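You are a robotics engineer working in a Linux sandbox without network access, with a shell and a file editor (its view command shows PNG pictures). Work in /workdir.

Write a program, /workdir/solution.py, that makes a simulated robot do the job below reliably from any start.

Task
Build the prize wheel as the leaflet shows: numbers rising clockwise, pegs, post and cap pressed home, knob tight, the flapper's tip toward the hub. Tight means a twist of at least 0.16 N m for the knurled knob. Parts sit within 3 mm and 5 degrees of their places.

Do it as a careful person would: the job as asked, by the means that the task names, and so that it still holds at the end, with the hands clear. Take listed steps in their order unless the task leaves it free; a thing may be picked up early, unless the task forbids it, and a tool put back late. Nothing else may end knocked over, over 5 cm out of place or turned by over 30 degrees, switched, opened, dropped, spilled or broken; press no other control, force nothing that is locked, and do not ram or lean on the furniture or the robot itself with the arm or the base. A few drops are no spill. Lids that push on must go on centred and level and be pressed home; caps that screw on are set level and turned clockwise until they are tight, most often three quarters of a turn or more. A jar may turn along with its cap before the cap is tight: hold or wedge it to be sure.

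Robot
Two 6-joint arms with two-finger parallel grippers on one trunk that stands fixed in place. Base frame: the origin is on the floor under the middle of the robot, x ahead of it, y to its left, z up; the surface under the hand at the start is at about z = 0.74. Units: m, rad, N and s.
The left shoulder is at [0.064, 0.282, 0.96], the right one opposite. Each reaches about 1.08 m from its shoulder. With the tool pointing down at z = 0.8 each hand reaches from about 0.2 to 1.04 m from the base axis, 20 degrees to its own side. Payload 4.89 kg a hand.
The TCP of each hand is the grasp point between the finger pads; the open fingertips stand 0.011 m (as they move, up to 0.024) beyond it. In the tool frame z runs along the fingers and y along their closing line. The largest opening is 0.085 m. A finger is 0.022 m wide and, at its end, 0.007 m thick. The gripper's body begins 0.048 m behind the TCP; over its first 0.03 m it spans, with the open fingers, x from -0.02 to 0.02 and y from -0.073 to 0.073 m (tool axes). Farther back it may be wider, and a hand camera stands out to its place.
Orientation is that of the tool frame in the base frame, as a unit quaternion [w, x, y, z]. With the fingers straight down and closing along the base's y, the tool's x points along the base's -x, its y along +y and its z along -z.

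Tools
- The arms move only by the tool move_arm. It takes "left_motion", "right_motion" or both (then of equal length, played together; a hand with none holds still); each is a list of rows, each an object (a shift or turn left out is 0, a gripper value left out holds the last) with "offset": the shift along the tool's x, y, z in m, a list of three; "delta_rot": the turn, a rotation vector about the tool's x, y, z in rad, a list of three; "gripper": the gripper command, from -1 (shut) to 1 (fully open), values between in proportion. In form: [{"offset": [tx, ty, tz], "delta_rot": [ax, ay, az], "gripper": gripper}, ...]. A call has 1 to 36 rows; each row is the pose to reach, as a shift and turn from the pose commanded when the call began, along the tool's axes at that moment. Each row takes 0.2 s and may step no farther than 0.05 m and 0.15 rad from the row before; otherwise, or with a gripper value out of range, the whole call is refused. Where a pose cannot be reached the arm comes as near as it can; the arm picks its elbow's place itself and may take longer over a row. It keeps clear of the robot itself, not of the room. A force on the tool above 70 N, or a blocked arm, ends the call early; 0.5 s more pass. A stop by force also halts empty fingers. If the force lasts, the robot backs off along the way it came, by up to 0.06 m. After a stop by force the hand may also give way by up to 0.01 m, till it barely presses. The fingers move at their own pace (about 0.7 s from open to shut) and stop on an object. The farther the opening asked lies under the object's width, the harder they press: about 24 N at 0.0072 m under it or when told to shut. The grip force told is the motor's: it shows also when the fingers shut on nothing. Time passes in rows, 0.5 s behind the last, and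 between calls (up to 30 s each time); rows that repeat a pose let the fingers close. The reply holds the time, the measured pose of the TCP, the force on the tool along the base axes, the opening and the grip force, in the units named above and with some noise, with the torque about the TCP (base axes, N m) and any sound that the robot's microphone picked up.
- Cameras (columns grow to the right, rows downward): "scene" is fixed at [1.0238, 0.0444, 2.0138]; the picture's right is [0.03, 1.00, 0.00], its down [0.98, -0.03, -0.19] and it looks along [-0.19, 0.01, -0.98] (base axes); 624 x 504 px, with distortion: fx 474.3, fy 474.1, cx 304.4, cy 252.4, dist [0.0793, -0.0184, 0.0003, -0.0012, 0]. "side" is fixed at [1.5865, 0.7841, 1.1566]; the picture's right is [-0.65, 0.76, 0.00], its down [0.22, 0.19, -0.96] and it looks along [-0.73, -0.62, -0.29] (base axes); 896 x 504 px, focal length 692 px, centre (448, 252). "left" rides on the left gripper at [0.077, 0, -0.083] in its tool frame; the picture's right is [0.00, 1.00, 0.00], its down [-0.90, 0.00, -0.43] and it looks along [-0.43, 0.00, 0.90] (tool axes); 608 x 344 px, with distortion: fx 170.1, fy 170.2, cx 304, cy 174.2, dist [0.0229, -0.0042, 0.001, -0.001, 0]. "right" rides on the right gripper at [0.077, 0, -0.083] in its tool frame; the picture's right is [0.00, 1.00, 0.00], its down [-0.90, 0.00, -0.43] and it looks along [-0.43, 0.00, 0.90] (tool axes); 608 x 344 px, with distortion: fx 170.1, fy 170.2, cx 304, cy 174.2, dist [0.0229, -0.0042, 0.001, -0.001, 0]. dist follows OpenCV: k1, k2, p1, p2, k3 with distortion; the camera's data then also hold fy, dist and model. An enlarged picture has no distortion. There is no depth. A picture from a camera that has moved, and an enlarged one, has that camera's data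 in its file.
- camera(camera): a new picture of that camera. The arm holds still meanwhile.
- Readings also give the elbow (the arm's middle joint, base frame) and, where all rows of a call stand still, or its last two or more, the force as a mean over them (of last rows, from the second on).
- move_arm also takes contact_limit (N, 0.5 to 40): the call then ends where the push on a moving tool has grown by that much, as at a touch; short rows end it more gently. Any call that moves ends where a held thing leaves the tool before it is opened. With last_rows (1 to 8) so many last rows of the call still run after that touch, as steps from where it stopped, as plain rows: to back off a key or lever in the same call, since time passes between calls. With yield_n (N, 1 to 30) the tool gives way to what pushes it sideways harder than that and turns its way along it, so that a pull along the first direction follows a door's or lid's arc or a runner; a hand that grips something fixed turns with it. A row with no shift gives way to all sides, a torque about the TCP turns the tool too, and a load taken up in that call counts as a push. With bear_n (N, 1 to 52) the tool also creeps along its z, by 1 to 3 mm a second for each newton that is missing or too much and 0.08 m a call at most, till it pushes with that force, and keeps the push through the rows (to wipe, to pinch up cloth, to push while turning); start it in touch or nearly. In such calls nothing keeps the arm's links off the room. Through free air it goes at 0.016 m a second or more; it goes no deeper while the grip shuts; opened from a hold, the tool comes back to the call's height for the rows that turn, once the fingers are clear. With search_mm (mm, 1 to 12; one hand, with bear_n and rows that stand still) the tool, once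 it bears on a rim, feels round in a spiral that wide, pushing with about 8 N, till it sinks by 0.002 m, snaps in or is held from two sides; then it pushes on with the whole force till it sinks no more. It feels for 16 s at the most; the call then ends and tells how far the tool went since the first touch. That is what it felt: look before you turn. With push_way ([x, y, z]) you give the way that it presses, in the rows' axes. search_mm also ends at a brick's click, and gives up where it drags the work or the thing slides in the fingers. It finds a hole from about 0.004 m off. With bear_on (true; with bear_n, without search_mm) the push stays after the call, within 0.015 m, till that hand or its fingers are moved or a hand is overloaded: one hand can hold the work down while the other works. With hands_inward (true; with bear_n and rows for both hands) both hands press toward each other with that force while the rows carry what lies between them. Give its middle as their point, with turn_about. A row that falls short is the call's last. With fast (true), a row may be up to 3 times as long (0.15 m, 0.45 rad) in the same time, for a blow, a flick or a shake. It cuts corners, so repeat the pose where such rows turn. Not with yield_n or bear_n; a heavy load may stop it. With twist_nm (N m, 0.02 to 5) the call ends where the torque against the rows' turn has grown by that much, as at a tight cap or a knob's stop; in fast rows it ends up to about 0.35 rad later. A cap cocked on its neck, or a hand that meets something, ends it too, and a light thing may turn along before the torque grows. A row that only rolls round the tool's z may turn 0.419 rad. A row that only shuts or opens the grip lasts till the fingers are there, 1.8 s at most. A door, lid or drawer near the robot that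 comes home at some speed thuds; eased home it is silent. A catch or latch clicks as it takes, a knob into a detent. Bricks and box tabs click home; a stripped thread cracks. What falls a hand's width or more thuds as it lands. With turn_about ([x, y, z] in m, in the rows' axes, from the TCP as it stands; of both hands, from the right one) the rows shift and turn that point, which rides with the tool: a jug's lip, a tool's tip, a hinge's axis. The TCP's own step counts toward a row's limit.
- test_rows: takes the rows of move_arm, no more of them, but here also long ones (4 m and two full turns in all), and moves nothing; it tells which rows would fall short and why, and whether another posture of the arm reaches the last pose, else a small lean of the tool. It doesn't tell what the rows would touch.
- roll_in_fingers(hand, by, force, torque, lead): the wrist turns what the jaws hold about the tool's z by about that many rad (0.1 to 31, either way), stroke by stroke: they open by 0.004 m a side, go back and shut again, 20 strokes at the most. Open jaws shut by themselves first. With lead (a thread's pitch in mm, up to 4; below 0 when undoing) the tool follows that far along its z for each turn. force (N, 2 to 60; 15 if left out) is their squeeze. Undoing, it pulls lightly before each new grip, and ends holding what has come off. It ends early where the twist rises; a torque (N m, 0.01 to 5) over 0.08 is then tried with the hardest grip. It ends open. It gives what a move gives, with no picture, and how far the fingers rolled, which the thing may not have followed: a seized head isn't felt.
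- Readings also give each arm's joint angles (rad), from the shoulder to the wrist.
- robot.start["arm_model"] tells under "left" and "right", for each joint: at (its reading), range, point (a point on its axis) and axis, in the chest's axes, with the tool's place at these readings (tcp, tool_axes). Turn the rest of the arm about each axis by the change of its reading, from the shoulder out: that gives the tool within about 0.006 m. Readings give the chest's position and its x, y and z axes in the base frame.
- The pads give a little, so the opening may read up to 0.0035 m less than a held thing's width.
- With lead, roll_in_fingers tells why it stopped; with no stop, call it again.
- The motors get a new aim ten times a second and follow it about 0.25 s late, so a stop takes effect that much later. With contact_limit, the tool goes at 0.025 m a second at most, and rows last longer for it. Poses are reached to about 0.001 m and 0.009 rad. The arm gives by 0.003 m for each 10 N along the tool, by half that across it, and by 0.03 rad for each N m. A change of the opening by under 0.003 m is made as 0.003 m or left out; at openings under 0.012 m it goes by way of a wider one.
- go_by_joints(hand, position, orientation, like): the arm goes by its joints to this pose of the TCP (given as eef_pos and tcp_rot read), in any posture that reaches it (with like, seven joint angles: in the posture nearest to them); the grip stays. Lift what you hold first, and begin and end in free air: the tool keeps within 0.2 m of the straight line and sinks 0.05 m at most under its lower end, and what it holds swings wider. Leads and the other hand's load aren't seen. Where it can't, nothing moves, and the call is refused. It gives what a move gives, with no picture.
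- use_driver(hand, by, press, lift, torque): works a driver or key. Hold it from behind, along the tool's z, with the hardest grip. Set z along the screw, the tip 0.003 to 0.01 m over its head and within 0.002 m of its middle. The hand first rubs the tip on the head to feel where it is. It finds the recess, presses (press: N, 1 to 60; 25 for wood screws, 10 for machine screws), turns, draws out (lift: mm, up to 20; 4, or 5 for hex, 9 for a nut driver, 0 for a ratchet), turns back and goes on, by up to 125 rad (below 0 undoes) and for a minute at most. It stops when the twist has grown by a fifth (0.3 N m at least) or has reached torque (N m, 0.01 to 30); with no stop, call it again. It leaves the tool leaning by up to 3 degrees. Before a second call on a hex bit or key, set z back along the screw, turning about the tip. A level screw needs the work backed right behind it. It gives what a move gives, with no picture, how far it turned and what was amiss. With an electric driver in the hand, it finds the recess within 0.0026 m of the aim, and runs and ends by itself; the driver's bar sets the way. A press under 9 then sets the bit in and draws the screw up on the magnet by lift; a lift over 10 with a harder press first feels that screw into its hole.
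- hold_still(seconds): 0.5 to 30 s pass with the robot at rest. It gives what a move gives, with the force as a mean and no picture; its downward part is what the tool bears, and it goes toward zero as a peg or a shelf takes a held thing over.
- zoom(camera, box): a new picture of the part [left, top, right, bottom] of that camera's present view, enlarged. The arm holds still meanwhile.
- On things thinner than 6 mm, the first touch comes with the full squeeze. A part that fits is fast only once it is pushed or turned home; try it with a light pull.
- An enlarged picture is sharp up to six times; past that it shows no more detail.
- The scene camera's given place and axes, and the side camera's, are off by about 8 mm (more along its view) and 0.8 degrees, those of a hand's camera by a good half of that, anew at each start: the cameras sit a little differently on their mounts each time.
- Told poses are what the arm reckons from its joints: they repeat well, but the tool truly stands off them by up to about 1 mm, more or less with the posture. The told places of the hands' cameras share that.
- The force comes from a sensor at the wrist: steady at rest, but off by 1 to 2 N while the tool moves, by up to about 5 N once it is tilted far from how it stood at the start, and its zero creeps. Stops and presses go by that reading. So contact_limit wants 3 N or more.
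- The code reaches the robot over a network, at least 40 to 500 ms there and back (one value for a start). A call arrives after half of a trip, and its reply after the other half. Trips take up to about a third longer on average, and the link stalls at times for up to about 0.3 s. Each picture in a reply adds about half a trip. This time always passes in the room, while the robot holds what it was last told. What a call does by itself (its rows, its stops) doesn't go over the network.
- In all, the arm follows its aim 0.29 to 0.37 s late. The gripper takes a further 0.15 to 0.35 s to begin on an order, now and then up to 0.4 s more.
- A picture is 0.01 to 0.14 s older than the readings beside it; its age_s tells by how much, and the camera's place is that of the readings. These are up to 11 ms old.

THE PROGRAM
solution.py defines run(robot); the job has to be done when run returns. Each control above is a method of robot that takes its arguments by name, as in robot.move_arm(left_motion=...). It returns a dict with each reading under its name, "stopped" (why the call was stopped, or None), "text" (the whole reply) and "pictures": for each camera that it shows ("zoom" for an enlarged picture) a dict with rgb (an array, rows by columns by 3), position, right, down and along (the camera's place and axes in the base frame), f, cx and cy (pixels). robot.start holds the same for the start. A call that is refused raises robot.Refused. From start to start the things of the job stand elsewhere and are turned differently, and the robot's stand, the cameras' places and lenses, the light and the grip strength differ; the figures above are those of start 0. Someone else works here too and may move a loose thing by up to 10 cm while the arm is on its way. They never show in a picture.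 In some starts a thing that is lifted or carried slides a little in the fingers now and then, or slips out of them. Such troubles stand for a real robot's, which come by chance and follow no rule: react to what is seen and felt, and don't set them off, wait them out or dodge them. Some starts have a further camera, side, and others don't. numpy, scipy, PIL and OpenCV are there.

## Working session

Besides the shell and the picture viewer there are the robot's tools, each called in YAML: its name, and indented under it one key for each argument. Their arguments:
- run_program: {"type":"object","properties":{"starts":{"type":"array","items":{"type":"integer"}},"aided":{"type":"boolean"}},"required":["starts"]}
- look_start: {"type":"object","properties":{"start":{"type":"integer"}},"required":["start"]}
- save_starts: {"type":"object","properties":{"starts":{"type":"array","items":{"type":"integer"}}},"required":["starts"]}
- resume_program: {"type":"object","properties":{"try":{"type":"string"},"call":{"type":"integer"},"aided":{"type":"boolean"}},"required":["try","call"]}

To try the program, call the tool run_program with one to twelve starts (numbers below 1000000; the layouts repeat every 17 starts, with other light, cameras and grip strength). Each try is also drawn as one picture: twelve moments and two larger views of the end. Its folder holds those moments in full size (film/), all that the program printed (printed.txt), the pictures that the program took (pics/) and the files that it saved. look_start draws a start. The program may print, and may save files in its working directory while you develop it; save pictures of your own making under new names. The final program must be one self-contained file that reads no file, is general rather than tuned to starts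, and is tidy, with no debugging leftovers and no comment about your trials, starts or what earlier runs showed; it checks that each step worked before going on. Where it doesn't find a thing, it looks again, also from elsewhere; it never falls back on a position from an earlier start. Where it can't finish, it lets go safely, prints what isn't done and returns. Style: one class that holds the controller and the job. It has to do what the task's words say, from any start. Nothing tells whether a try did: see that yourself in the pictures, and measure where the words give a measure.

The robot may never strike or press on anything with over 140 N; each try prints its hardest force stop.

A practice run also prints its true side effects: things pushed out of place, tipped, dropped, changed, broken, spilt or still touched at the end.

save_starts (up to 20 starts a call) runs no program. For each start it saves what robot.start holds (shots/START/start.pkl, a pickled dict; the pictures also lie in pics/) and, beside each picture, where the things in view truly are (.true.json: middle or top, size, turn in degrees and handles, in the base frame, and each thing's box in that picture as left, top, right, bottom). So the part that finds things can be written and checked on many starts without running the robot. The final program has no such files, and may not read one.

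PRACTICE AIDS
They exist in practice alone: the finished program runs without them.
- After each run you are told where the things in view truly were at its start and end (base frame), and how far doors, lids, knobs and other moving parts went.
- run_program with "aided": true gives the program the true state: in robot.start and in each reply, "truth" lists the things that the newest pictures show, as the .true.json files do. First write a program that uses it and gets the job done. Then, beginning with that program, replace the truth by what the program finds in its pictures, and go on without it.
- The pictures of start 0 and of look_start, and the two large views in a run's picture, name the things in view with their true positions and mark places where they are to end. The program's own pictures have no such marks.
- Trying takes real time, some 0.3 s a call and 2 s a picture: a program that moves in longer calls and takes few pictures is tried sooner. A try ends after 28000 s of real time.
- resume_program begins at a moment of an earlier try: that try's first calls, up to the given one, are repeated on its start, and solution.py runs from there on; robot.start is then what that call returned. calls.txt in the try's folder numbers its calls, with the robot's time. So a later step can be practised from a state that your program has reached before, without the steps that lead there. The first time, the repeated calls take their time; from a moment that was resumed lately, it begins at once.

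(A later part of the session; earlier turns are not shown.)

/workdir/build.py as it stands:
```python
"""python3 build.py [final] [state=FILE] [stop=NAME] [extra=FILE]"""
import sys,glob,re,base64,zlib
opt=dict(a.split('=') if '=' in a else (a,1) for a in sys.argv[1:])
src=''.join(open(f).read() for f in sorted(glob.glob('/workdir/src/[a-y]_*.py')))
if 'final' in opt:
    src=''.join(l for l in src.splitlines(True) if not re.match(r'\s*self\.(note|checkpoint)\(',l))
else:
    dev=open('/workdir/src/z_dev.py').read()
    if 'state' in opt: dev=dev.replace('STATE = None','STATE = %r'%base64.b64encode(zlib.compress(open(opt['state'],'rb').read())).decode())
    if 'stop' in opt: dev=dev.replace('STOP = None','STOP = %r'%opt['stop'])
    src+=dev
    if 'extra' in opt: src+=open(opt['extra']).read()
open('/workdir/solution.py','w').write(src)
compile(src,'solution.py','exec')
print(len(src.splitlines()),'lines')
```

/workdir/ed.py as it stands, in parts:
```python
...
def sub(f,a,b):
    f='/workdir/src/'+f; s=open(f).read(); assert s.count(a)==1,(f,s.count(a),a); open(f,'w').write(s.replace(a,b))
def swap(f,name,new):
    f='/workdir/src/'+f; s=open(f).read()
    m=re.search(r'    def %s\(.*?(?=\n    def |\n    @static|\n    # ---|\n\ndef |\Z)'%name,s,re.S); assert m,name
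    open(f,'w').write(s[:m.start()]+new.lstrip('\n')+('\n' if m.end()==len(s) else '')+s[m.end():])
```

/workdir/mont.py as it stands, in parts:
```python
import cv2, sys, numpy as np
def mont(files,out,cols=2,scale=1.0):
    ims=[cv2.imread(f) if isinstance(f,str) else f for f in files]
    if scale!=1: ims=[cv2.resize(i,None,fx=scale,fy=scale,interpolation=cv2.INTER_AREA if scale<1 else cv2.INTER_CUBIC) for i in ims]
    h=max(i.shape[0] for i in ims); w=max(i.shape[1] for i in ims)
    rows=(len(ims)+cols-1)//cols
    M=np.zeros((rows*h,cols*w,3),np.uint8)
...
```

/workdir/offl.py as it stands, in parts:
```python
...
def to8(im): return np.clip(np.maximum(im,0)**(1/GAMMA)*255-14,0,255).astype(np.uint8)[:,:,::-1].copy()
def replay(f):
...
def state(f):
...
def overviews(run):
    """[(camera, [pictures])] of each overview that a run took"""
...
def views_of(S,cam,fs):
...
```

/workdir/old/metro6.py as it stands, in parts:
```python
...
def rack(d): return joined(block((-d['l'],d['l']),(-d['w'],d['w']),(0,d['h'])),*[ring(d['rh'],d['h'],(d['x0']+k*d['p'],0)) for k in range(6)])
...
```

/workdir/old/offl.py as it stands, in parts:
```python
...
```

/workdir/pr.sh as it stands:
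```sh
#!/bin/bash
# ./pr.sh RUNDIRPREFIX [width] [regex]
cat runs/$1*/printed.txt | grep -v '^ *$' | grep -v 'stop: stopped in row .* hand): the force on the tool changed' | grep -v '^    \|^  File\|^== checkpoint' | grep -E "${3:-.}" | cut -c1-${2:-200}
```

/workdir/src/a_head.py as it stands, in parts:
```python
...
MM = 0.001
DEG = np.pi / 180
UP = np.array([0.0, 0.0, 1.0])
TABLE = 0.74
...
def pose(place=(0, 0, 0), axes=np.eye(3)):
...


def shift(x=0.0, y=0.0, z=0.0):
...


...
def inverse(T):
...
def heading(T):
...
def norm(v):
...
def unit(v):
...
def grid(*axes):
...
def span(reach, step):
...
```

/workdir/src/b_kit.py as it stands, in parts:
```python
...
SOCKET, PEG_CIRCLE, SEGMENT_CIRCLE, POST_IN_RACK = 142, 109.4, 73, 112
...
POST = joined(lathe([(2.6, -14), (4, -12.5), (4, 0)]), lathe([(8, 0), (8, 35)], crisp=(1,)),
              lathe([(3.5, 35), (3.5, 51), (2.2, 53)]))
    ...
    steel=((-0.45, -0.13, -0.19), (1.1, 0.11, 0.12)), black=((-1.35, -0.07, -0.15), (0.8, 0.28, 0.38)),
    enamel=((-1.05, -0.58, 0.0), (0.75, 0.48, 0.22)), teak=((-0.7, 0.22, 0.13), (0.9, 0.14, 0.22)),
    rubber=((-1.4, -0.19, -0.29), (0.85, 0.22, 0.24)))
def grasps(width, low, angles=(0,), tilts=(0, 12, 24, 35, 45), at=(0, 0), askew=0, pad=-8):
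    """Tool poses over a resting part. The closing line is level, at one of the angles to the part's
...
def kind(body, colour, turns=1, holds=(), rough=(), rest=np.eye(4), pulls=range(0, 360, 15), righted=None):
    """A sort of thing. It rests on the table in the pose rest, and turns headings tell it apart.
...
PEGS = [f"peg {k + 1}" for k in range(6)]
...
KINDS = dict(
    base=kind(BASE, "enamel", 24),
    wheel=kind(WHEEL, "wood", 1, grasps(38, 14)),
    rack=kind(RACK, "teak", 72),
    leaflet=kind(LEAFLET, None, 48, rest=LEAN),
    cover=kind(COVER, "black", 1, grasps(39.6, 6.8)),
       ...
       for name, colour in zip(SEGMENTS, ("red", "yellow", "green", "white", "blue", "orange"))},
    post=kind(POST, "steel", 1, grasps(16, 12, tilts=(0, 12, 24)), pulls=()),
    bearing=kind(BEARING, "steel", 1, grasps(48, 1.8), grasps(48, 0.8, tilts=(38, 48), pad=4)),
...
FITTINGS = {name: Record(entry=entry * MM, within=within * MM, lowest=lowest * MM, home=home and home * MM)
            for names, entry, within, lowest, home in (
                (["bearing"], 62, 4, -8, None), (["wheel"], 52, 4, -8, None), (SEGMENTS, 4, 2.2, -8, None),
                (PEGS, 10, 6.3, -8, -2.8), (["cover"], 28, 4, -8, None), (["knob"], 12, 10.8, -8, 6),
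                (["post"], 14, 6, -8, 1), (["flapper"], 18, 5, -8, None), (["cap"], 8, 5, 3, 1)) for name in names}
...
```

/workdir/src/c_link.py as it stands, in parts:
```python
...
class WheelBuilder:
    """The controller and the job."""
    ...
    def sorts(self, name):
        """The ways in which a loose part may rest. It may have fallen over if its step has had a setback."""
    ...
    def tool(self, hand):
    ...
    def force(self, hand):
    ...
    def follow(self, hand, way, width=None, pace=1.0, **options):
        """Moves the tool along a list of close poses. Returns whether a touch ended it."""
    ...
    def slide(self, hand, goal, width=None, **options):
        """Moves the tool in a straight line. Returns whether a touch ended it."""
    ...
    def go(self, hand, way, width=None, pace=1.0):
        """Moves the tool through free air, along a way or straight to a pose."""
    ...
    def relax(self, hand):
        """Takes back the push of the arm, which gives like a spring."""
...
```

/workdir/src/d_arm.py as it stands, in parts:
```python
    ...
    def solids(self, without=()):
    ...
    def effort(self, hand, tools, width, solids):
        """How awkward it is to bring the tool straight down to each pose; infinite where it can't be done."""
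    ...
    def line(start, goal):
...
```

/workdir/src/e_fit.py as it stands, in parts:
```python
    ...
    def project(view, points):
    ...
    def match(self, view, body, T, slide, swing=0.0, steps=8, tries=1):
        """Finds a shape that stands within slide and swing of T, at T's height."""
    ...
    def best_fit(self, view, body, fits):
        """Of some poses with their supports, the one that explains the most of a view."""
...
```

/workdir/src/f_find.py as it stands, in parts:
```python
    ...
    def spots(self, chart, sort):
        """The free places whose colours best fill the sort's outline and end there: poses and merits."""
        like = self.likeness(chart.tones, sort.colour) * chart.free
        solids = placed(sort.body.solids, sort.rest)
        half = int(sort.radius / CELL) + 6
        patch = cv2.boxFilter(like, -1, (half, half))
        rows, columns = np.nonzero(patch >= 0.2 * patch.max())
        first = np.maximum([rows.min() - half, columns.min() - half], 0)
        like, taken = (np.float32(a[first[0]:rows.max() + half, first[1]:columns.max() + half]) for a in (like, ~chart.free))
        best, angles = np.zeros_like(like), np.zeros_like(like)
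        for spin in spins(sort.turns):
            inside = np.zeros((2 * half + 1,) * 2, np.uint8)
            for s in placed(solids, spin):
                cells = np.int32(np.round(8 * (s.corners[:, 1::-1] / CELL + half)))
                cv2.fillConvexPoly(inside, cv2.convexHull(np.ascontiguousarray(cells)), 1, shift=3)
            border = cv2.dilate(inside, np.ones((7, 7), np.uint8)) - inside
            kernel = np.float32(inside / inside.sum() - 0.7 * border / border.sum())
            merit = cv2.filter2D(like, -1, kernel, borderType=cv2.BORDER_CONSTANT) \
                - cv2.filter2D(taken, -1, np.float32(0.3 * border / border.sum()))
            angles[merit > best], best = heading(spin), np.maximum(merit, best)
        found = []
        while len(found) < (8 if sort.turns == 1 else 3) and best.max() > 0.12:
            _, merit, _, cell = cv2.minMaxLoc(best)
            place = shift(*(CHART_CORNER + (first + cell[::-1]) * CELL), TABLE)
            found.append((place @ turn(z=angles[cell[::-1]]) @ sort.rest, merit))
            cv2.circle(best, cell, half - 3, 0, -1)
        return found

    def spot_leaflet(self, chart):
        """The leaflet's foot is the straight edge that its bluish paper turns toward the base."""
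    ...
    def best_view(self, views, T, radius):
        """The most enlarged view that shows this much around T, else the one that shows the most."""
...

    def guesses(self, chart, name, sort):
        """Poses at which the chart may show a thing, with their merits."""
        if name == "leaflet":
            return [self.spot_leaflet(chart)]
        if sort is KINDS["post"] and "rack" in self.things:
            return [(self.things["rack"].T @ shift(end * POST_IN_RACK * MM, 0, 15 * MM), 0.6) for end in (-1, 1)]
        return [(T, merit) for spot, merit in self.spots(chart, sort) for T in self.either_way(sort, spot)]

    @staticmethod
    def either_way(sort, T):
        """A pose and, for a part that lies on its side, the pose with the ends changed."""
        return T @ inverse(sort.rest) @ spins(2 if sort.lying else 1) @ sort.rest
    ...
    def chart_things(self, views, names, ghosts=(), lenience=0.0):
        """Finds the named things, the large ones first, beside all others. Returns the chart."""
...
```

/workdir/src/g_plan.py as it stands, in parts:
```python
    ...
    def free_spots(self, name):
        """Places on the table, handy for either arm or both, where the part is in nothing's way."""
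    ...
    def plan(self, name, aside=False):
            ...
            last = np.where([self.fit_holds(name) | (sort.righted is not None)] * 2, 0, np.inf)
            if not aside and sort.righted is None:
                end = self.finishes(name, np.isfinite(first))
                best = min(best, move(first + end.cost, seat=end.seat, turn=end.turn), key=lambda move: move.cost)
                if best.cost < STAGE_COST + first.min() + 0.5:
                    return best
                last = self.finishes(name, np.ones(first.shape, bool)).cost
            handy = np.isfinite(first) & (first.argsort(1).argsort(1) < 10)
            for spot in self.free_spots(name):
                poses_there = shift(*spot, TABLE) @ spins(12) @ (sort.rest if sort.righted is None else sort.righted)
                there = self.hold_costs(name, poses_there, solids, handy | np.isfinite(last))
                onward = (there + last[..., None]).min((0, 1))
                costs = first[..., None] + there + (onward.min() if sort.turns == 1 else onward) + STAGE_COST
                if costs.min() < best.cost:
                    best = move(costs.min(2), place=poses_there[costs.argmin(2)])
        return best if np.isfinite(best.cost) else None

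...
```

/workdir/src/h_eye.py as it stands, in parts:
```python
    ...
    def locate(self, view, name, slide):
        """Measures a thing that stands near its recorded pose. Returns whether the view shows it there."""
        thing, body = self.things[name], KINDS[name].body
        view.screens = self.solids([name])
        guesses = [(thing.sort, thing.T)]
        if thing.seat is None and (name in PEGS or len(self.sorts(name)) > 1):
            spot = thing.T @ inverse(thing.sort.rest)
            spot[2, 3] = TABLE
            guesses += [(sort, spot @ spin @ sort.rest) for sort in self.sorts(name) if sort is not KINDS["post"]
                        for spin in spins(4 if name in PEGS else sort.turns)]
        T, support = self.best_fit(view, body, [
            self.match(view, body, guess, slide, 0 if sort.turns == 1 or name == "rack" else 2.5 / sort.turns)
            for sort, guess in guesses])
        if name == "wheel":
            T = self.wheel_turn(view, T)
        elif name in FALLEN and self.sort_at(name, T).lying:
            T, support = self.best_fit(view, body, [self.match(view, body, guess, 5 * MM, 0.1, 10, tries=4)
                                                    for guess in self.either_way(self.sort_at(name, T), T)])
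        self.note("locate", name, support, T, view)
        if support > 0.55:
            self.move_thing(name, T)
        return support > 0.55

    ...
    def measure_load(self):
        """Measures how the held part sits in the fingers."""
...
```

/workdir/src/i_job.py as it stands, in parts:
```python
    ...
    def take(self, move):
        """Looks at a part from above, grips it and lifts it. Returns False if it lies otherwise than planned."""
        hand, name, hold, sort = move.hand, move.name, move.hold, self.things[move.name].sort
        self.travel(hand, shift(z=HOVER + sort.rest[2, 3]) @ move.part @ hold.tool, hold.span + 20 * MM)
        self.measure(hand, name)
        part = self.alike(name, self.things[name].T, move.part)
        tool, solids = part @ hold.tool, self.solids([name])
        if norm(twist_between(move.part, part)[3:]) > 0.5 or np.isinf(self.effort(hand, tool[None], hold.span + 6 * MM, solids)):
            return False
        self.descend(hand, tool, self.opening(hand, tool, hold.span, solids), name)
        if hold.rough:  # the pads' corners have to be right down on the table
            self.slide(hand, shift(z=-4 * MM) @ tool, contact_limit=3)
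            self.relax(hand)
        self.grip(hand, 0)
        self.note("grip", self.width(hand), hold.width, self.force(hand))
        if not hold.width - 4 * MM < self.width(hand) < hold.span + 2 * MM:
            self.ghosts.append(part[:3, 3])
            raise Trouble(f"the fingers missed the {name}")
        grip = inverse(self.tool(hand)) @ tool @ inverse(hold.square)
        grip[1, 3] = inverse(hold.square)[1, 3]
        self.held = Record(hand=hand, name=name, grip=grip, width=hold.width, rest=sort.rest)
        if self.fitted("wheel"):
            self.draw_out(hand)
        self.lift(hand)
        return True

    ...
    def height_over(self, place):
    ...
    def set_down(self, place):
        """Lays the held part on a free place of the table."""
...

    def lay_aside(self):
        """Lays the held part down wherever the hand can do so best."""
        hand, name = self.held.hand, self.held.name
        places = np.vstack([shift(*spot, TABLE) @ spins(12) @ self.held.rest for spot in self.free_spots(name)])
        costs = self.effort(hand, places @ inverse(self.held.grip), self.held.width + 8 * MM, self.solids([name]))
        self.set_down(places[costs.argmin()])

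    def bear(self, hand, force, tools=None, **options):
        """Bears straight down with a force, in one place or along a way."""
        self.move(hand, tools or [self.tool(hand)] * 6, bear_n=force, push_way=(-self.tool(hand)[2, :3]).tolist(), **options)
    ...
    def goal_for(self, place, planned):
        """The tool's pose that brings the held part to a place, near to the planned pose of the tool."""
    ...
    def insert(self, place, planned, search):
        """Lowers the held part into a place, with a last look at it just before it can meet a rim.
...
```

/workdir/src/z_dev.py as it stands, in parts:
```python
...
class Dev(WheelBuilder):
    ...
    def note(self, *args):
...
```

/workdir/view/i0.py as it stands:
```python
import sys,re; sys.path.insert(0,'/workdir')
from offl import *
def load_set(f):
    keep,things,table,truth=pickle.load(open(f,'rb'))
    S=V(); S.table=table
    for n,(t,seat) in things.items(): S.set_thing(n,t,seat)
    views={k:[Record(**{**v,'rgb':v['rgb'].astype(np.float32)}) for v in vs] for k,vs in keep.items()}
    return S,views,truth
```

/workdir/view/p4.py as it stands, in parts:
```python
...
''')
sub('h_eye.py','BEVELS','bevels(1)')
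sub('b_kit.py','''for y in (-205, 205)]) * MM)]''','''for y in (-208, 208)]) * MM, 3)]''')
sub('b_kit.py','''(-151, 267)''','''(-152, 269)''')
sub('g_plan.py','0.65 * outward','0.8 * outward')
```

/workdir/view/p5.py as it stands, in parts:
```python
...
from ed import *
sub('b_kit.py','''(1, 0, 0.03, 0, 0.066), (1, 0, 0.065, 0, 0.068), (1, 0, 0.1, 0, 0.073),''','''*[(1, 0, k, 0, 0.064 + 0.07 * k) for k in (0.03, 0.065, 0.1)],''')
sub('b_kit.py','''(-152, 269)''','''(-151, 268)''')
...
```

```bash
cd /workdir && cat > view/r4.py <<'EOF'
from i0 import *
# rack / post candidates in every scene overview of some runs
for run in sys.argv[1:]:
    sts=sorted(glob.glob(f'runs/{run}/state*.pkl'))
    for cam,fs in overviews(run):
        if cam!='scene': continue
        num=int(os.path.basename(fs[0]).split('_')[0])
        S=state(sts[1]); S.notes=[]
        was={n:S.things[n].T for n in ('rack','post') if n in S.things}
        vs=views_of(S,cam,fs)
        for n in list(S.things):
            if n not in('base','leaflet'): del S.things[n]
        S.home=set()
        S.chart_things(vs,['wheel','rack','post'])
        print(run,num,{n:(T[:2,3]*1000).round(0).tolist() for n,T in was.items()})
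        for a in S.notes:
            if a[1] in ('rack','post'): print('   ',a[1],'%.2f %.2f'%a[2:4],(a[4][:3,3]*1000).round(0),round(heading(a[4])/DEG))
EOF
python3 view/r4.py 039_start173 039_start177; ./pr.sh 039_start173 200 | sed -n 1,30p; ls runs/039_start173/state*
```

```text
039_start173 2 {'rack': [524.0, -98.0], 'post': [524.0, 15.0]}
    rack 0.71 1.75 [524. -98. 740.] 90
    rack 0.36 0.99 [ 528. -233.  740.] 92
    rack 0.31 1.14 [523.  34. 740.] 92
    post 0.60 0.59 [ 520. -213.  755.] 90
    post 0.60 1.68 [524.  15. 755.] 90
039_start173 45 {'rack': [524.0, -98.0], 'post': [524.0, 15.0]}
    rack 0.71 1.75 [524. -98. 740.] 90
    rack 0.36 0.99 [ 528. -233.  740.] 92
    rack 0.31 1.15 [523.  34. 740.] 92
    post 0.60 0.59 [ 520. -213.  755.] 90
    post 0.60 1.67 [524.  15. 755.] 90
039_start173 301 {'rack': [524.0, -98.0], 'post': [524.0, 15.0]}
    rack 0.65 1.39 [ 524. -110.  740.] 90
    rack 0.31 1.05 [520.  14. 740.] 93
    rack 0.30 0.70 [ 527. -253.  740.] 87
    post 0.60 0.89 [ 532. -219.  755.] 90
    post 0.60 0.88 [522.   4. 755.] 90
039_start173 645 {'rack': [524.0, -98.0], 'post': [524.0, 15.0]}
    rack 0.69 1.52 [524. -98. 740.] 90
    rack 0.36 0.71 [ 526. -232.  740.] 84
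    rack 0.30 1.02 [519.  34. 740.] 93
    post 0.60 0.56 [ 520. -213.  755.] 90
    post 0.60 1.72 [524.  15. 755.] 90
039_start173 700 {'rack': [524.0, -98.0], 'post': [524.0, 15.0]}
    rack 0.70 1.50 [524. -98. 740.] 90
    rack 0.36 0.70 [ 526. -232.  740.] 84
    rack 0.31 0.95 [520.  34. 740.] 93
    post 0.60 0.61 [ 520. -213.  755.] 90
    post 0.60 0.53 [526.  11. 755.] 90
039_start173 723 {'rack': [524.0, -98.0], 'post': [524.0, 15.0]}
    rack 0.70 1.51 [524. -98. 740.] 90
    rack 0.36 0.70 [ 526. -232.  740.] 84
    rack 0.32 0.96 [520.  34. 740.] 93
    post 0.60 0.57 [ 520. -213.  755.] 90
    post 0.60 0.57 [526.  10. 755.] 90
039_start173 744 {'rack': [524.0, -98.0], 'post': [524.0, 15.0]}
    rack 0.70 1.51 [524. -98. 740.] 90
    rack 0.36 0.72 [ 526. -232.  740.] 84
    rack 0.31 0.95 [520.  34. 740.] 93
    post 0.60 0.59 [ 520. -213.  755.] 90
    post 0.60 0.56 [526.  11. 755.] 90
039_start173 764 {'rack': [524.0, -98.0], 'post': [524.0, 15.0]}
    rack 0.70 1.51 [524. -98. 740.] 90
    rack 0.36 0.71 [ 526. -232.  740.] 84
    rack 0.32 0.98 [520.  34. 740.] 93
    post 0.60 0.56 [ 520. -213.  755.] 90
    post 0.60 0.58 [527.  10. 755.] 90
039_start177 2 {'rack': [626.0, -146.0], 'post': [624.0, -36.0]}
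    rack 0.70 1.49 [ 627. -146.  740.] 90
    rack 0.33 0.91 [ 624. -283.  740.] 90
    rack 0.31 1.08 [623. -13. 740.] 91
    post 0.60 0.91 [ 634. -260.  755.] 90
    post 0.60 1.74 [624. -36. 755.] 90
039_start177 45 {'rack': [626.0, -146.0], 'post': [624.0, -36.0]}
    rack 0.70 1.53 [ 626. -146.  740.] 90
    rack 0.33 0.93 [ 624. -283.  740.] 90
    rack 0.31 1.10 [623. -13. 740.] 91
    post 0.60 0.92 [ 633. -260.  755.] 90
    post 0.60 1.72 [624. -36. 755.] 90
039_start177 152 {'rack': [626.0, -146.0], 'post': [624.0, -36.0]}
    rack 0.69 1.53 [ 623. -146.  740.] 91
    rack 0.34 0.92 [ 624. -283.  740.] 90
    rack 0.30 1.04 [619. -22. 740.] 93
    post 0.60 1.03 [ 633. -260.  755.] 91
    post 0.60 1.75 [624. -36. 755.] 91
039_start177 242 {'rack': [626.0, -146.0], 'post': [624.0, -36.0]}
    rack 0.69 1.51 [ 623. -146.  740.] 91
    rack 0.34 0.90 [ 624. -283.  740.] 90
    rack 0.30 1.05 [622. -22. 740.] 92
    post 0.60 0.90 [ 621. -256.  755.] 91
    post 0.60 1.76 [624. -36. 755.] 91
039_start177 461 {'rack': [626.0, -146.0], 'post': [624.0, -36.0]}
    rack 0.69 1.58 [ 623. -146.  740.] 91
    rack 0.34 0.87 [ 624. -283.  740.] 90
    rack 0.29 0.94 [622. -22. 740.] 92
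    post 0.60 0.98 [ 634. -260.  755.] 91
    post 0.60 1.74 [624. -36. 755.] 91
039_start177 632 {'rack': [626.0, -146.0], 'post': [624.0, -36.0]}
    rack 0.69 1.58 [ 624. -146.  740.] 91
    rack 0.34 0.89 [ 624. -283.  740.] 90
    rack 0.29 0.92 [622. -15. 740.] 92
    post 0.60 0.90 [ 634. -260.  755.] 91
    post 0.60 1.73 [624. -36. 755.] 91
[14 27s] calibrate left 0.9284 [692.1  -46.84 737.55]
[16 31s] calibrate left 0.9686 [695.35 -43.25 743.12]
[18 36s] calibrate left 0.8928 [694.07 -35.14 740.14]
[21 43s] calibrate left 0.9461 [682.97 -39.81 741.31]
[21 43s] adjust left 0.9355 [-6.09 -2.1  -0.78 -0.2  -2.93  3.14] [689.68 -40.63 740.  ]
[25 55s] calibrate right 0.9625 [693.9  -40.32 741.06]
[28 62s] calibrate right 0.8779 [687.62 -43.73 740.76]
[30 67s] calibrate right 0.96 [687.3  -38.79 738.66]
[32 71s] calibrate right 0.9286 [687.91 -36.9  742.15]
[32 71s] adjust right 0.9 [ 0.56  2.91  2.06  1.28  9.2  -7.49] [689.93 -40.37 740.  ]
[34 76s] adjust scene 0.9154 [-6.06 -5.22 -6.04  5.24 -6.51  7.28] [689.93 -40.37 740.  ]
[44 76s] plan bearing left  tilt 0 w48 cost 0.2 turn 0 
[46 96s] locate bearing 0.8255 (604.4 271.4 -0.3 h0.0 t0.0) v001
[48 100s] at grasp [ 0.57 -0.06 -0.14  0.    2.    0.  ] [-0.1 -0.2  0.1]
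[49 103s] grip 0.0481 0.048 [ 0.   0.  -0.1]
[52 108s] locate base 0.9281 (689.8 -40.5 -0.0 h90.0 t0.0) v002
[54 111s] load bearing 0.9352 (690.0 -40.5 92.2 h-45.2 t0.1) v003 [ 0.04 -0.29  0.16 -0.55  0.44 -0.27]
[55 116s] down bearing -0.4635 [ 0.5 -0.4  1.1] [ 0.2  -0.05 -0.46  1.78 -2.69  6.49]
[58 120s] locate base 0.9317 (689.8 -40.5 -0.1 h90.0 t0.0) v004
[59 120s] inspect bearing 0.8286 (689.9 -40.6 21.8 h90.0 t0.0) v005 [-0.12 -0.12 -0.19  0.    0.    0.  ]
[59 120s] plan wheel right  tilt 0 w38 cost 0.0 turn 0 
[62 130s] locate wheel 0.9694 (815.1 -356.3 -0.1 h15.3 t0.0) v006
[64 134s] at grasp [ 0.21 -0.17 -0.37 -2.    0.    0.  ] [-0.2 -0.5 -0.6]
[65 137s] grip 0.0367 0.038 [-0.5 -0.2 -0.1]
[69 144s] load wheel 1 (689.5 -40.4 91.7 h15.3 t0.2) v007 [-0.15 -0.22  0.3  -1.65  0.54  0.37]
[70 149s] down wheel -0.4909 [-0.2  0.2  2.6] [ 0.92  0.12 -0.49  0.69  0.8  -2.68]
[76 157s] locate wheel 0.9324 (690.6 -40.4 31.6 h90.0 t0.0) v008
[76 157s] plan segment 1 left  tilt 0 w53 cost 0.1 turn 0 
[79 165s] locate segment 1 0.9744 (696.2 281.4 -0.6 h-20.5 t0.0) v009
[81 169s] at grasp [ 0.33  0.88 -0.25 -0.64  4.43  3.1 ] [ 0.1  0.  -0.8]
runs/039_start173/state0001.pkl
runs/039_start173/state0059.pkl
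runs/039_start173/state0076.pkl
runs/039_start173/state0092.pkl
runs/039_start173/state0113.pkl
runs/039_start173/state0128.pkl
runs/039_start173/state0144.pkl
runs/039_start173/state0160.pkl
runs/039_start173/state0175.pkl
runs/039_start173/state0191.pkl
runs/039_start173/state0212.pkl
runs/039_start173/state0228.pkl
runs/039_start173/state0335.pkl
runs/039_start173/state0350.pkl
runs/039_start173/state0362.pkl
runs/039_start173/state0379.pkl
runs/039_start173/state0390.pkl
runs/039_start173/state0406.pkl
runs/039_start173/state0427.pkl
runs/039_start173/state0442.pkl
runs/039_start173/state0457.pkl
runs/039_start173/state0472.pkl
runs/039_start173/state0487.pkl
runs/039_start173/state0508.pkl
runs/039_start173/state0525.pkl
runs/039_start173/state0548.pkl
runs/039_start173/state0564.pkl
runs/039_start173/state0587.pkl
runs/039_start173/state0601.pkl
runs/039_start173/state0617.pkl
runs/039_start173/state0632.pkl
runs/039_start173/state0655.pkl
runs/039_start173/state0678.pkl
runs/039_start173/state0699.pkl
runs/039_start173/state0719.pkl
runs/039_start173/state0735.pkl
runs/039_start173/state0752.pkl
```

```bash
cd /workdir && cat > view/r5.py <<'EOF'
from i0 import *
run,num=sys.argv[1],int(sys.argv[2]); P=np.array([float(a) for a in sys.argv[3:5]])/1000
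S=state(sorted(glob.glob(f'runs/{run}/state*.pkl'))[1])
cam,fs=[(c,f) for c,f in overviews(run) if int(os.path.basename(f[0]).split('_')[0])==num][0]
vs=views_of(S,cam,fs); v=S.best_view(vs,pose((*P,0.75)),0.15)
im=to8(v.rgb); p=S.project(v,np.r_[P,0.75]).astype(int); x0,y0=max(p[0]-200,0),max(p[1]-120,0)
cv2.imwrite(sys.argv[5],cv2.resize(im[y0:y0+240,x0:x0+400],None,fx=2,fy=2,interpolation=cv2.INTER_CUBIC))
EOF
python3 view/r5.py 039_start173 301 540 -70 /tmp/a.png; python3 mont.py /tmp/m.png 2 1 /tmp/a.png runs/039_start177/v150*.jpg runs/039_start177/v152*.jpg; ./pr.sh 039_start177 200 | grep -A12 -B3 '^\[572'
```

```text
[565 1245s] touched knob [-0.11  0.11  3.68 -2.45  1.42  2.97] [-0.1 -0.3 -0.3]
[567 1248s] pressed knob 6 False [-0.11  0.11  3.58 -1.93 -0.52  2.97] [-1.4 -1.2  5.1]
[571 1253s] locate wheel 1 (790.0 -91.6 31.1 h-60.0 t0.0) v148
[572 1253s] inspect knob 0.8519 (790.4 -90.8 73.0 h89.8 t0.4) v149 [ 0.3  -0.16  0.97  2.55  5.97 -0.  ]
[572 1253s] plan post right  tilt 0 w16 cost 0.0 turn 0 
[574 1256s] locate post 0.4576 (631.0 -33.3 15.0 h91.0 t0.0) v150
Setback: the post isn't where it was.
[577 1263s] work wheel 0.9398 (789.9 -91.8 31.2 h-60.0 t0.0)
[578 1263s] locate leaflet 0.9954 (565.4 -71.0 -0.2 h0.2 t61.0) v151
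[588 1263s] seek ['post'] left
[598 1263s] plan post left  tilt 0 w16 cost 0.1 turn 0 
[600 1287s] locate post 0.9383 (624.7 -35.2 15.0 h91.1 t0.0) v152
[600 1287s] locate rack 0.4587 (626.9 -148.2 -0.0 h91.1 t0.0) v153
[602 1294s] at grasp [ 0.05  0.36 -0.22 -7.59  3.21  3.11] [-0.1  0.3  0. ]
[603 1295s] grip 0.016 0.016 [-0.4  0.5 -0.3]
[606 1300s] locate wheel 1 (789.2 -91.1 31.1 h-71.5 t0.0) v154
[607 1300s] socket base 0.8006 (785.4 -89.4 -0.1 h88.2 t0.0) v155 [-0.38  1.62 -0.15]
```

View /tmp/m.png

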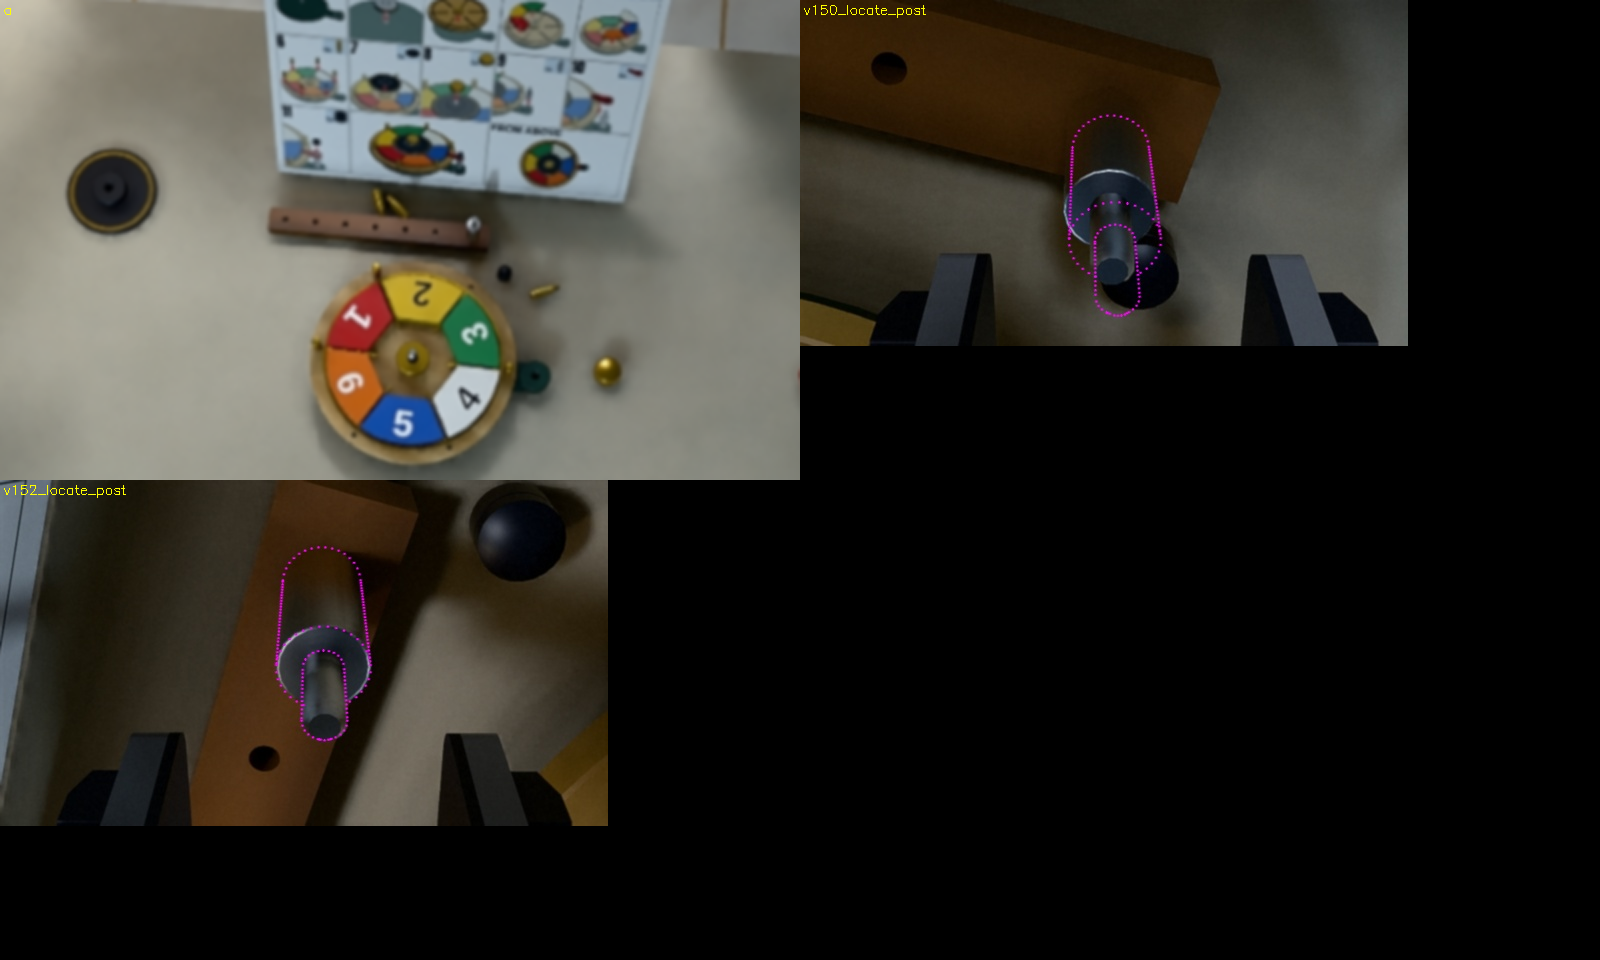

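```bash
cd /workdir && python3 - <<'EOF'
from ed import *
sub('b_kit.py','teak=((-0.7, 0.22, 0.13), (0.9, 0.14, 0.22))','teak=((-0.6, 0.25, 0.16), (0.8, 0.15, 0.3))')
sub('b_kit.py','post=kind(POST, "steel", 1, grasps(16, 12, tilts=(0, 12, 24)), pulls=()),','post=kind(POST, "steel", 1, grasps(16, 27, tilts=(0, 12, 24)), rest=shift(z=15 * MM), pulls=()),')
swap('f_find.py','guesses','''
    def guesses(self, chart, name, sort):
        """Poses at which the chart may show a thing, with their merits."""
        if name == "leaflet":
            return [self.spot_leaflet(chart)]
        found = [(T, merit) for spot, merit in self.spots(chart, sort) for T in self.either_way(sort, spot)]
        if sort is KINDS["post"] and "rack" in self.things:
            found += [(self.things["rack"].T @ shift(end * (POST_IN_RACK + off) * MM) @ sort.rest, 0.6)
                      for end, off in grid((-1, 1), span(15, 5))]
        return found
''')
sub('f_find.py','while len(found) < (8 if sort.turns == 1 else 3) and','while len(found) < (8 if sort.turns == 1 or sort is KINDS["rack"] else 3) and')
sub('h_eye.py','''            guesses += [(sort, spot @ spin @ sort.rest) for sort in self.sorts(name) if sort is not KINDS["post"]
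                        for spin in spins(4 if name in PEGS else sort.turns)]
        T, support = self.best_fit(view, body, [
            self.match(view, body, guess, slide, 0 if sort.turns == 1 or name == "rack" else 2.5 / sort.turns)
            for sort, guess in guesses])''','''            guesses += [(sort, spot @ spin @ sort.rest) for sort in self.sorts(name)
                        for spin in spins(4 if name in PEGS else sort.turns)]
        T, support = self.best_fit(view, body, [
            self.match(view, body, guess, slide, 0 if sort.turns == 1 or name == "rack" else 2.5 / sort.turns,
                       tries=4 if len(guesses) == 1 else 1) for sort, guess in guesses])''')
sub('g_plan.py','''            for spot in self.free_spots(name):
                poses_there''','''            for spot in self.free_spots(name) if sort is not KINDS["post"] else ():
                poses_there''')
sub('i_job.py','''self.held = Record(hand=hand, name=name, grip=grip, width=hold.width, rest=sort.rest)''','''self.held = Record(hand=hand, name=name, grip=grip, width=hold.width, sort=sort, origin=part)''')
swap('i_job.py','lay_aside','''
    def lay_aside(self):
        """Lays the held part down wherever the hand can do so best. The post stands nowhere but in its rack."""
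        hand, name, sort = self.held.hand, self.held.name, self.held.sort
        places = self.held.origin[None] if sort is KINDS["post"] else \\
            np.vstack([shift(*spot, TABLE) @ spins(12) @ sort.rest for spot in self.free_spots(name)])
        costs = self.effort(hand, places @ inverse(self.held.grip), self.held.width + 8 * MM, self.solids([name]))
        self.set_down(places[costs.argmin()])
''')
EOF
grep -n "held.rest" src/*.py; python3 view/r2.py 039_start171 1 | head -40; python3 - <<'EOF'
import sys; sys.path.insert(0,'/workdir')
from offl import *
S,v,n,T=replay(glob.glob('runs/039_start177/v150*.pkl')[0]); S.home=set()
print(S.locate(v,n,14*MM),[a[2:4] for a in S.notes])
EOF
```

```text
[('scene', '002_scene.json'), ('scene', '042_scene.json'), ('left', '052_left.json'), ('right', '063_right.json'), ('right', '076_right.json'), ('scene', '181_scene.json'), ('left', '191_left.json'), ('right', '202_right.json')]
rack 0.45 1.71 [0.777 0.049 0.74 ] 90.08963383876285
rack 0.23 1.08 [ 0.778 -0.083  0.74 ] 90.92491748709297
rack 0.20 0.71 [0.776 0.176 0.74 ] 90.1273108823729
post 0.59 0.93 [ 0.437 -0.332  0.755] 0.0
post 0.59 0.72 [ 0.414 -0.316  0.755] 0.0
post 0.54 0.37 [ 0.408 -0.337  0.755] 0.0
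post 0.54 0.79 [ 0.432 -0.319  0.755] 0.0
post 0.43 0.46 [ 0.421 -0.343  0.755] 0.0
post 0.33 0.46 [ 0.407 -0.321  0.755] 0.0
post 0.24 0.85 [ 0.639 -0.293  0.755] 0.0
post 0.24 0.98 [ 0.424 -0.31   0.755] 0.0
post 0.60 0.90 [ 0.775 -0.052  0.755] 90.08963383876285
post 0.60 0.89 [ 0.775 -0.052  0.755] 90.08963383876285
post 0.60 1.54 [ 0.776 -0.063  0.755] 90.08963383876285
post 0.60 1.54 [ 0.776 -0.063  0.755] 90.08963383876285
post 0.60 1.55 [ 0.776 -0.063  0.755] 90.08963383876285
post 0.60 1.15 [ 0.775 -0.074  0.755] 90.08963383876285
post 0.60 1.16 [ 0.775 -0.074  0.755] 90.08963383876285
post 0.60 0.67 [0.774 0.15  0.755] 90.08963383876285
post 0.60 0.68 [0.774 0.151 0.755] 90.08963383876285
post 0.60 0.75 [0.775 0.157 0.755] 90.08963383876285
post 0.60 0.75 [0.775 0.157 0.755] 90.08963383876285
post 0.60 0.68 [0.771 0.17  0.755] 90.08963383876285
post 0.60 0.74 [0.775 0.174 0.755] 90.08963383876285
post 0.60 0.75 [0.775 0.174 0.755] 90.08963383876285
[[[-0.587 -0.848 -0.846 -0.928 -0.946 -0.929 -0.83 ]
  [-0.617 -0.783 -0.765 -0.813 -0.875 -0.847 -0.818]
  [-0.684 -0.671 -0.675 -0.721 -1.37  -0.813 -0.742]
  [-0.499 -0.614 -0.628 -0.786 -2.162 -0.89  -0.682]
  [-1.088 -0.613 -0.649 -0.659 -0.677 -0.67  -0.648]
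  [-1.046 -0.673 -0.71  -0.692 -0.704 -0.697 -0.666]]

 [[-0.043  0.319  0.323  0.356  0.358  0.353  0.292]
  [-0.071  0.331  0.336  0.334  0.354  0.338  0.309]
  [-0.072  0.318  0.326  0.308  0.413  0.315  0.313]
  [-0.012  0.313  0.315  0.297  0.382  0.308  0.319]
  [ 0.366  0.306  0.326  0.328  0.324  0.338  0.317]
  [ 0.397  0.309  0.343  0.344  0.34   0.344  0.321]]

True [(0.8605761528015137, array([[-0.017, -1.   ,  0.   ,  0.625],
       [ 1.   , -0.017,  0.   , -0.036],
       [ 0.   ,  0.   ,  1.   ,  0.755],
       [ 0.   ,  0.   ,  0.   ,  1.   ]]))]
```

```bash
cd /workdir && python3 view/r4.py 039_start173 | grep -A24 ' 301 \| 700 ' | awk '{ if ($1=="post" && $2+0>0 && $3<1.1) next; print }' | head -50; time python3 t_find.py $(ls runs | grep '^039') $(ls runs | grep '^03[0-8]' | head -24) 2>&1 | tail -40
```

```text
039_start173 301 {'rack': [524.0, -98.0], 'post': [524.0, 15.0]}
    rack 0.70 1.52 [524. -98. 740.] 90
    rack 0.36 0.91 [ 526. -233.  740.] 90
    rack 0.30 1.01 [519.  34. 740.] 93
    post 0.60 1.16 [526.  11. 755.] 90
    post 0.60 1.72 [525.  15. 755.] 90
    post 0.60 1.72 [525.  15. 755.] 90
    post 0.60 1.37 [527.  19. 755.] 90
--
039_start173 700 {'rack': [524.0, -98.0], 'post': [524.0, 15.0]}
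    rack 0.75 1.50 [524. -98. 740.] 90
    rack 0.36 0.85 [ 527. -231.  740.] 91
    rack 0.35 0.95 [520.  34. 740.] 93
    post 0.60 1.10 [532.  26. 755.] 90
    post 0.60 1.10 [532.  26. 755.] 90
039_start173 723 {'rack': [524.0, -98.0], 'post': [524.0, 15.0]}
    rack 0.75 1.51 [524. -98. 740.] 90
    rack 0.36 0.85 [ 527. -231.  740.] 91
    rack 0.35 0.96 [520.  34. 740.] 93
039_start170 9.1s [] [2nd post 0.27/1.51] peg6 0.51/1.57
039_start171 9.7s [] 
039_start173 9.3s [] peg5 0.52/1.57 peg6 0.57/1.53
039_start174 10.1s [] peg6 0.41/1.63
039_start175 10.8s [] 
039_start176 11.0s [] 
039_start177 10.6s [] [2nd post 0.25/1.51]
039_start179 9.9s [] peg5 0.53/1.55 peg6 0.38/1.57
030_start71 10.3s [] peg5 0.52/1.55 peg6 0.59/1.50
030_start74 11.5s [] post 0.60/1.51
030_start77 11.8s [] peg6 0.50/1.57
030_start80 10.2s [] 
Traceback (most recent call last):
  File "/workdir/t_find.py", line 22, in <module>
    S=state(sorted(glob.glob(f'runs/{a}/state*.pkl'))[1]); cam,fs=overviews(a)[1]; S.notes=[]
            ~~~~~~~~~~~~~~~~~~~~~~~~~~~~~~~~~~~~~~~~~^^^
IndexError: list index out of range
real	2m4.962s
user	2m10.090s
sys	0m1.186s
```

```bash
cd /workdir && cat > view/x_peg.py <<'EOF'


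def x_insert(self, place, planned, search):
    hand, name, fitting = self.held.hand, self.held.name, FITTINGS[self.held.name]
    if name not in PEGS:
        return WheelBuilder.insert(self, place, planned, search)
    self.slide(hand, shift(z=fitting.entry + 8 * MM) @ self.goal_for(place, planned), contact_limit=5)
    self.measure_load()
    out = unit((place - self.things["wheel"].T)[:3, 3] * (1, 1, 0))
    k = PEGS.index(name)
    for off in (np.cross(UP, out) * (4.5 * MM if k % 2 else -3 * MM), 0 * out):
        goal = shift(*off) @ self.goal_for(place, planned)
        over, end = shift(z=fitting.entry + 5 * MM) @ goal, shift(z=fitting.lowest) @ goal
        self.follow(hand, [*self.line(self.tool(hand), over), *self.line(over, end)], contact_limit=5)
        log = [(self.height_over(place) / MM, self.force(hand)[2])]
        for f in (5, 8):
            self.bear(hand, f)
            log.append((self.height_over(place) / MM, self.force(hand)[2]))
        self.relax(hand)
        log.append((self.height_over(place) / MM, self.force(hand)[2]))
        self.note("XP", name, "%.1f" % (norm(off) / MM), np.array(log).ravel())
        if norm(off):
            self.go(hand, shift(z=fitting.entry + 8 * MM) @ goal, pace=0.5)
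            self.measure_load()
    return -6.5 * MM < self.height_over(place) < fitting.within


Dev.insert = x_insert
EOF
./pr.sh 039_start173 200 'plan|down' | sed -n 14,40p; grep -n "checkpoint" runs/039_start173/printed.txt | sed -n 8,14p; cat runs/039_start173/printed.txt | grep -v '^ *$' | grep -A22 'checkpoint 228'
```

```text
[144 278s] plan segment 5 left  tilt 0 w53 cost 0.2 turn 0 
[156 303s] down segment 5 0.4618 [ 0.3 -0.4  1.5] [ 0.23  0.06  0.46 -2.17 -3.73  4.01]
[160 307s] plan segment 6 left  tilt 12 w53 cost 0.7 turn 0 
[171 328s] down segment 6 -0.07161 [ 0.3 -0.9  1.6] [-0.26  0.33 -0.08 -1.65 -5.17  5.41]
[175 332s] plan peg 1 right  tilt 45 w10 cost 0.2 turn 0 
[187 361s] down peg 1 2.791 [ 0.1 -0.4  0.9] [0.7  0.16 2.65 9.93 0.82 4.18]
[191 364s] plan peg 6 right  tilt 45 w10 cost 0.4 turn 0 
[202 390s] down peg 6 8.94 [ 0.   0.4 -1.1] [ 0.31 -0.25  8.98 -0.63  3.9  -1.8 ]
[208 399s] down peg 6 2.965 [0.  0.2 1.8] [-0.09  0.04  2.83  4.64 -5.25  1.55]
[212 402s] plan peg 3 left  tilt 35 w10 cost 0.4 turn 0 
[224 431s] down peg 3 3.448 [ 0.2 -0.7  0.9] [ 0.31 -0.52  3.48  5.14 -6.56 -2.39]
[228 435s] plan peg 2 right  tilt 35 w10 cost 1.1 turn 0 
[241 468s] down peg 2 9.581 [-0.3  0.1  1.8] [ -1.66   0.01   9.49  -0.37 -15.26  -4.78]
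[247 477s] down peg 2 10.87 [ 0.1 -0.2  2.6] [-1.    0.64 10.9   0.33  3.52 -2.39]
[335 578s] plan peg 2 left  tilt 25 w10 cost 1.2 turn 0 
[346 609s] down peg 2 1.847 [0.6 0.  1.1] [ 0.5   0.65  1.75 -2.36 -7.31 -1.52]
[350 613s] plan peg 4 right  tilt 15 w10 cost 3.0 turn 0 [0.52 0.24]
[362 643s] plan peg 4 left  tilt 45 w10 cost 0.4 turn 0 
[375 674s] down peg 4 2.666 [-0.1 -0.2  1.9] [-0.24  0.41  2.53 -5.68  3.73 -6.12]
[379 677s] plan peg 5 right  tilt 20 w10 cost 2.9 turn 0 [ 0.6  -0.25]
[390 704s] plan peg 5 right  tilt 45 w10 cost 0.3 turn 0 
[402 727s] down peg 5 3.224 [-0.3  0.5  1.3] [ 0.23  0.43  3.13 -0.07  9.5  -3.54]
[533 946s] plan cover right  tilt 0 w40 cost 0.2 turn 0 
[544 973s] down cover 0.09922 [-0.2  0.6  2.2] [ 0.54 -0.18  0.1   1.47  2.32  3.53]
[548 977s] plan knob left  tilt 0 w33 cost 0.0 turn 0 
[560 1002s] down knob 8.863 [-0.6  0.1  1.8] [-0.91 -0.57  8.86 -3.74 -3.95 -1.75]
[601 1216s] plan post right  tilt 0 w16 cost 0.1 turn 0 
92:== checkpoint 160 real 355
103:== checkpoint 175 real 381
114:== checkpoint 191 real 412
131:== checkpoint 212 real 449
143:== checkpoint 228 real 479
171:== checkpoint 335 real 669
183:== checkpoint 350 real 702
== checkpoint 228 real 479
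[228 435s] plan peg 2 right  tilt 35 w10 cost 1.1 turn 0 
[232 448s] locate peg 2 0.9723 (610.0 -319.4 4.8 h-154.1 t90.0) v062
[234 452s] at grasp [ 0.48  0.5  -0.47  6.36  1.91 -4.26] [ 0.1 -0.3 -0.2]
[235 454s] grip 0.0101 0.01 [ 0.9 -1.3  1.6]
[238 462s] locate wheel 0.8894 (691.2 -42.2 32.1 h90.3 t0.0) v063
[240 466s] load peg 2 0.7811 (595.8 11.7 50.8 h-75.6 t3.3) v064 [ 1.13 -0.81  0.9  -0.41 -0.08 31.3 ]
   stop: stopped in row 1 (right hand): the force on the tool changed by as much as was asked; the commanded pose now l
[241 468s] down peg 2 9.581 [-0.3  0.1  1.8] [ -1.66   0.01   9.49  -0.37 -15.26  -4.78]
[244 471s] locate wheel 0.9436 (691.4 -41.7 32.5 h90.2 t0.0) v065
[246 475s] load peg 2 0.744 (596.1 12.6 54.1 h-75.2 t1.9) v066 [-1.24 -0.17 -0.92 -0.11 -0.1   1.27]
   stop: stopped in row 1 (right hand): the force on the tool changed by as much as was asked; the commanded pose now l
[247 477s] down peg 2 10.87 [ 0.1 -0.2  2.6] [-1.    0.64 10.9   0.33  3.52 -2.39]
   stop: stopped in row 1 (right hand): the force on the tool changed by as much as was asked; the commanded pose now l
[250 498s] searched peg 2 5.439 [ 0.1 -0.2  3. ] [-1.2   2.74  5.3  -7.55  4.33 19.17]
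[254 503s] locate wheel 0.9444 (691.3 -41.3 32.7 h87.5 t0.0) v067
[255 503s] inspect peg 2 0.4989 (601.1 19.8 36.7 h87.5 t0.6) v068 [ 2.39 -1.97  1.96  7.32  7.78  0.  ]
[257 509s] locate wheel 0.8606 (690.3 -41.1 32.2 h88.0 t0.0) v069
[258 509s] inspect peg 2 0.3998 (598.2 16.9 42.4 h88.0 t1.8) v070 [ 0.04 -0.72  8.2  30.74 -3.11  0.  ]
Setback: the peg 2 isn't in its seat.
[260 515s] work wheel 0.9198 (690.4 -40.7 32.2 h88.0 t0.0)
[261 515s] locate leaflet 0.9881 (460.7 -18.6 0.0 h-0.5 t61.0) v071
[271 515s] seek ['post'] left
```

```bash
cd /workdir && python3 build.py state=runs/039_start173/state0175.pkl extra=view/x_peg.py stop="peg 5" && python3 mont.py /tmp/m.png 2 1.3 runs/039_start173/v06[3-6]*.jpg
```

```text
1927 lines
```

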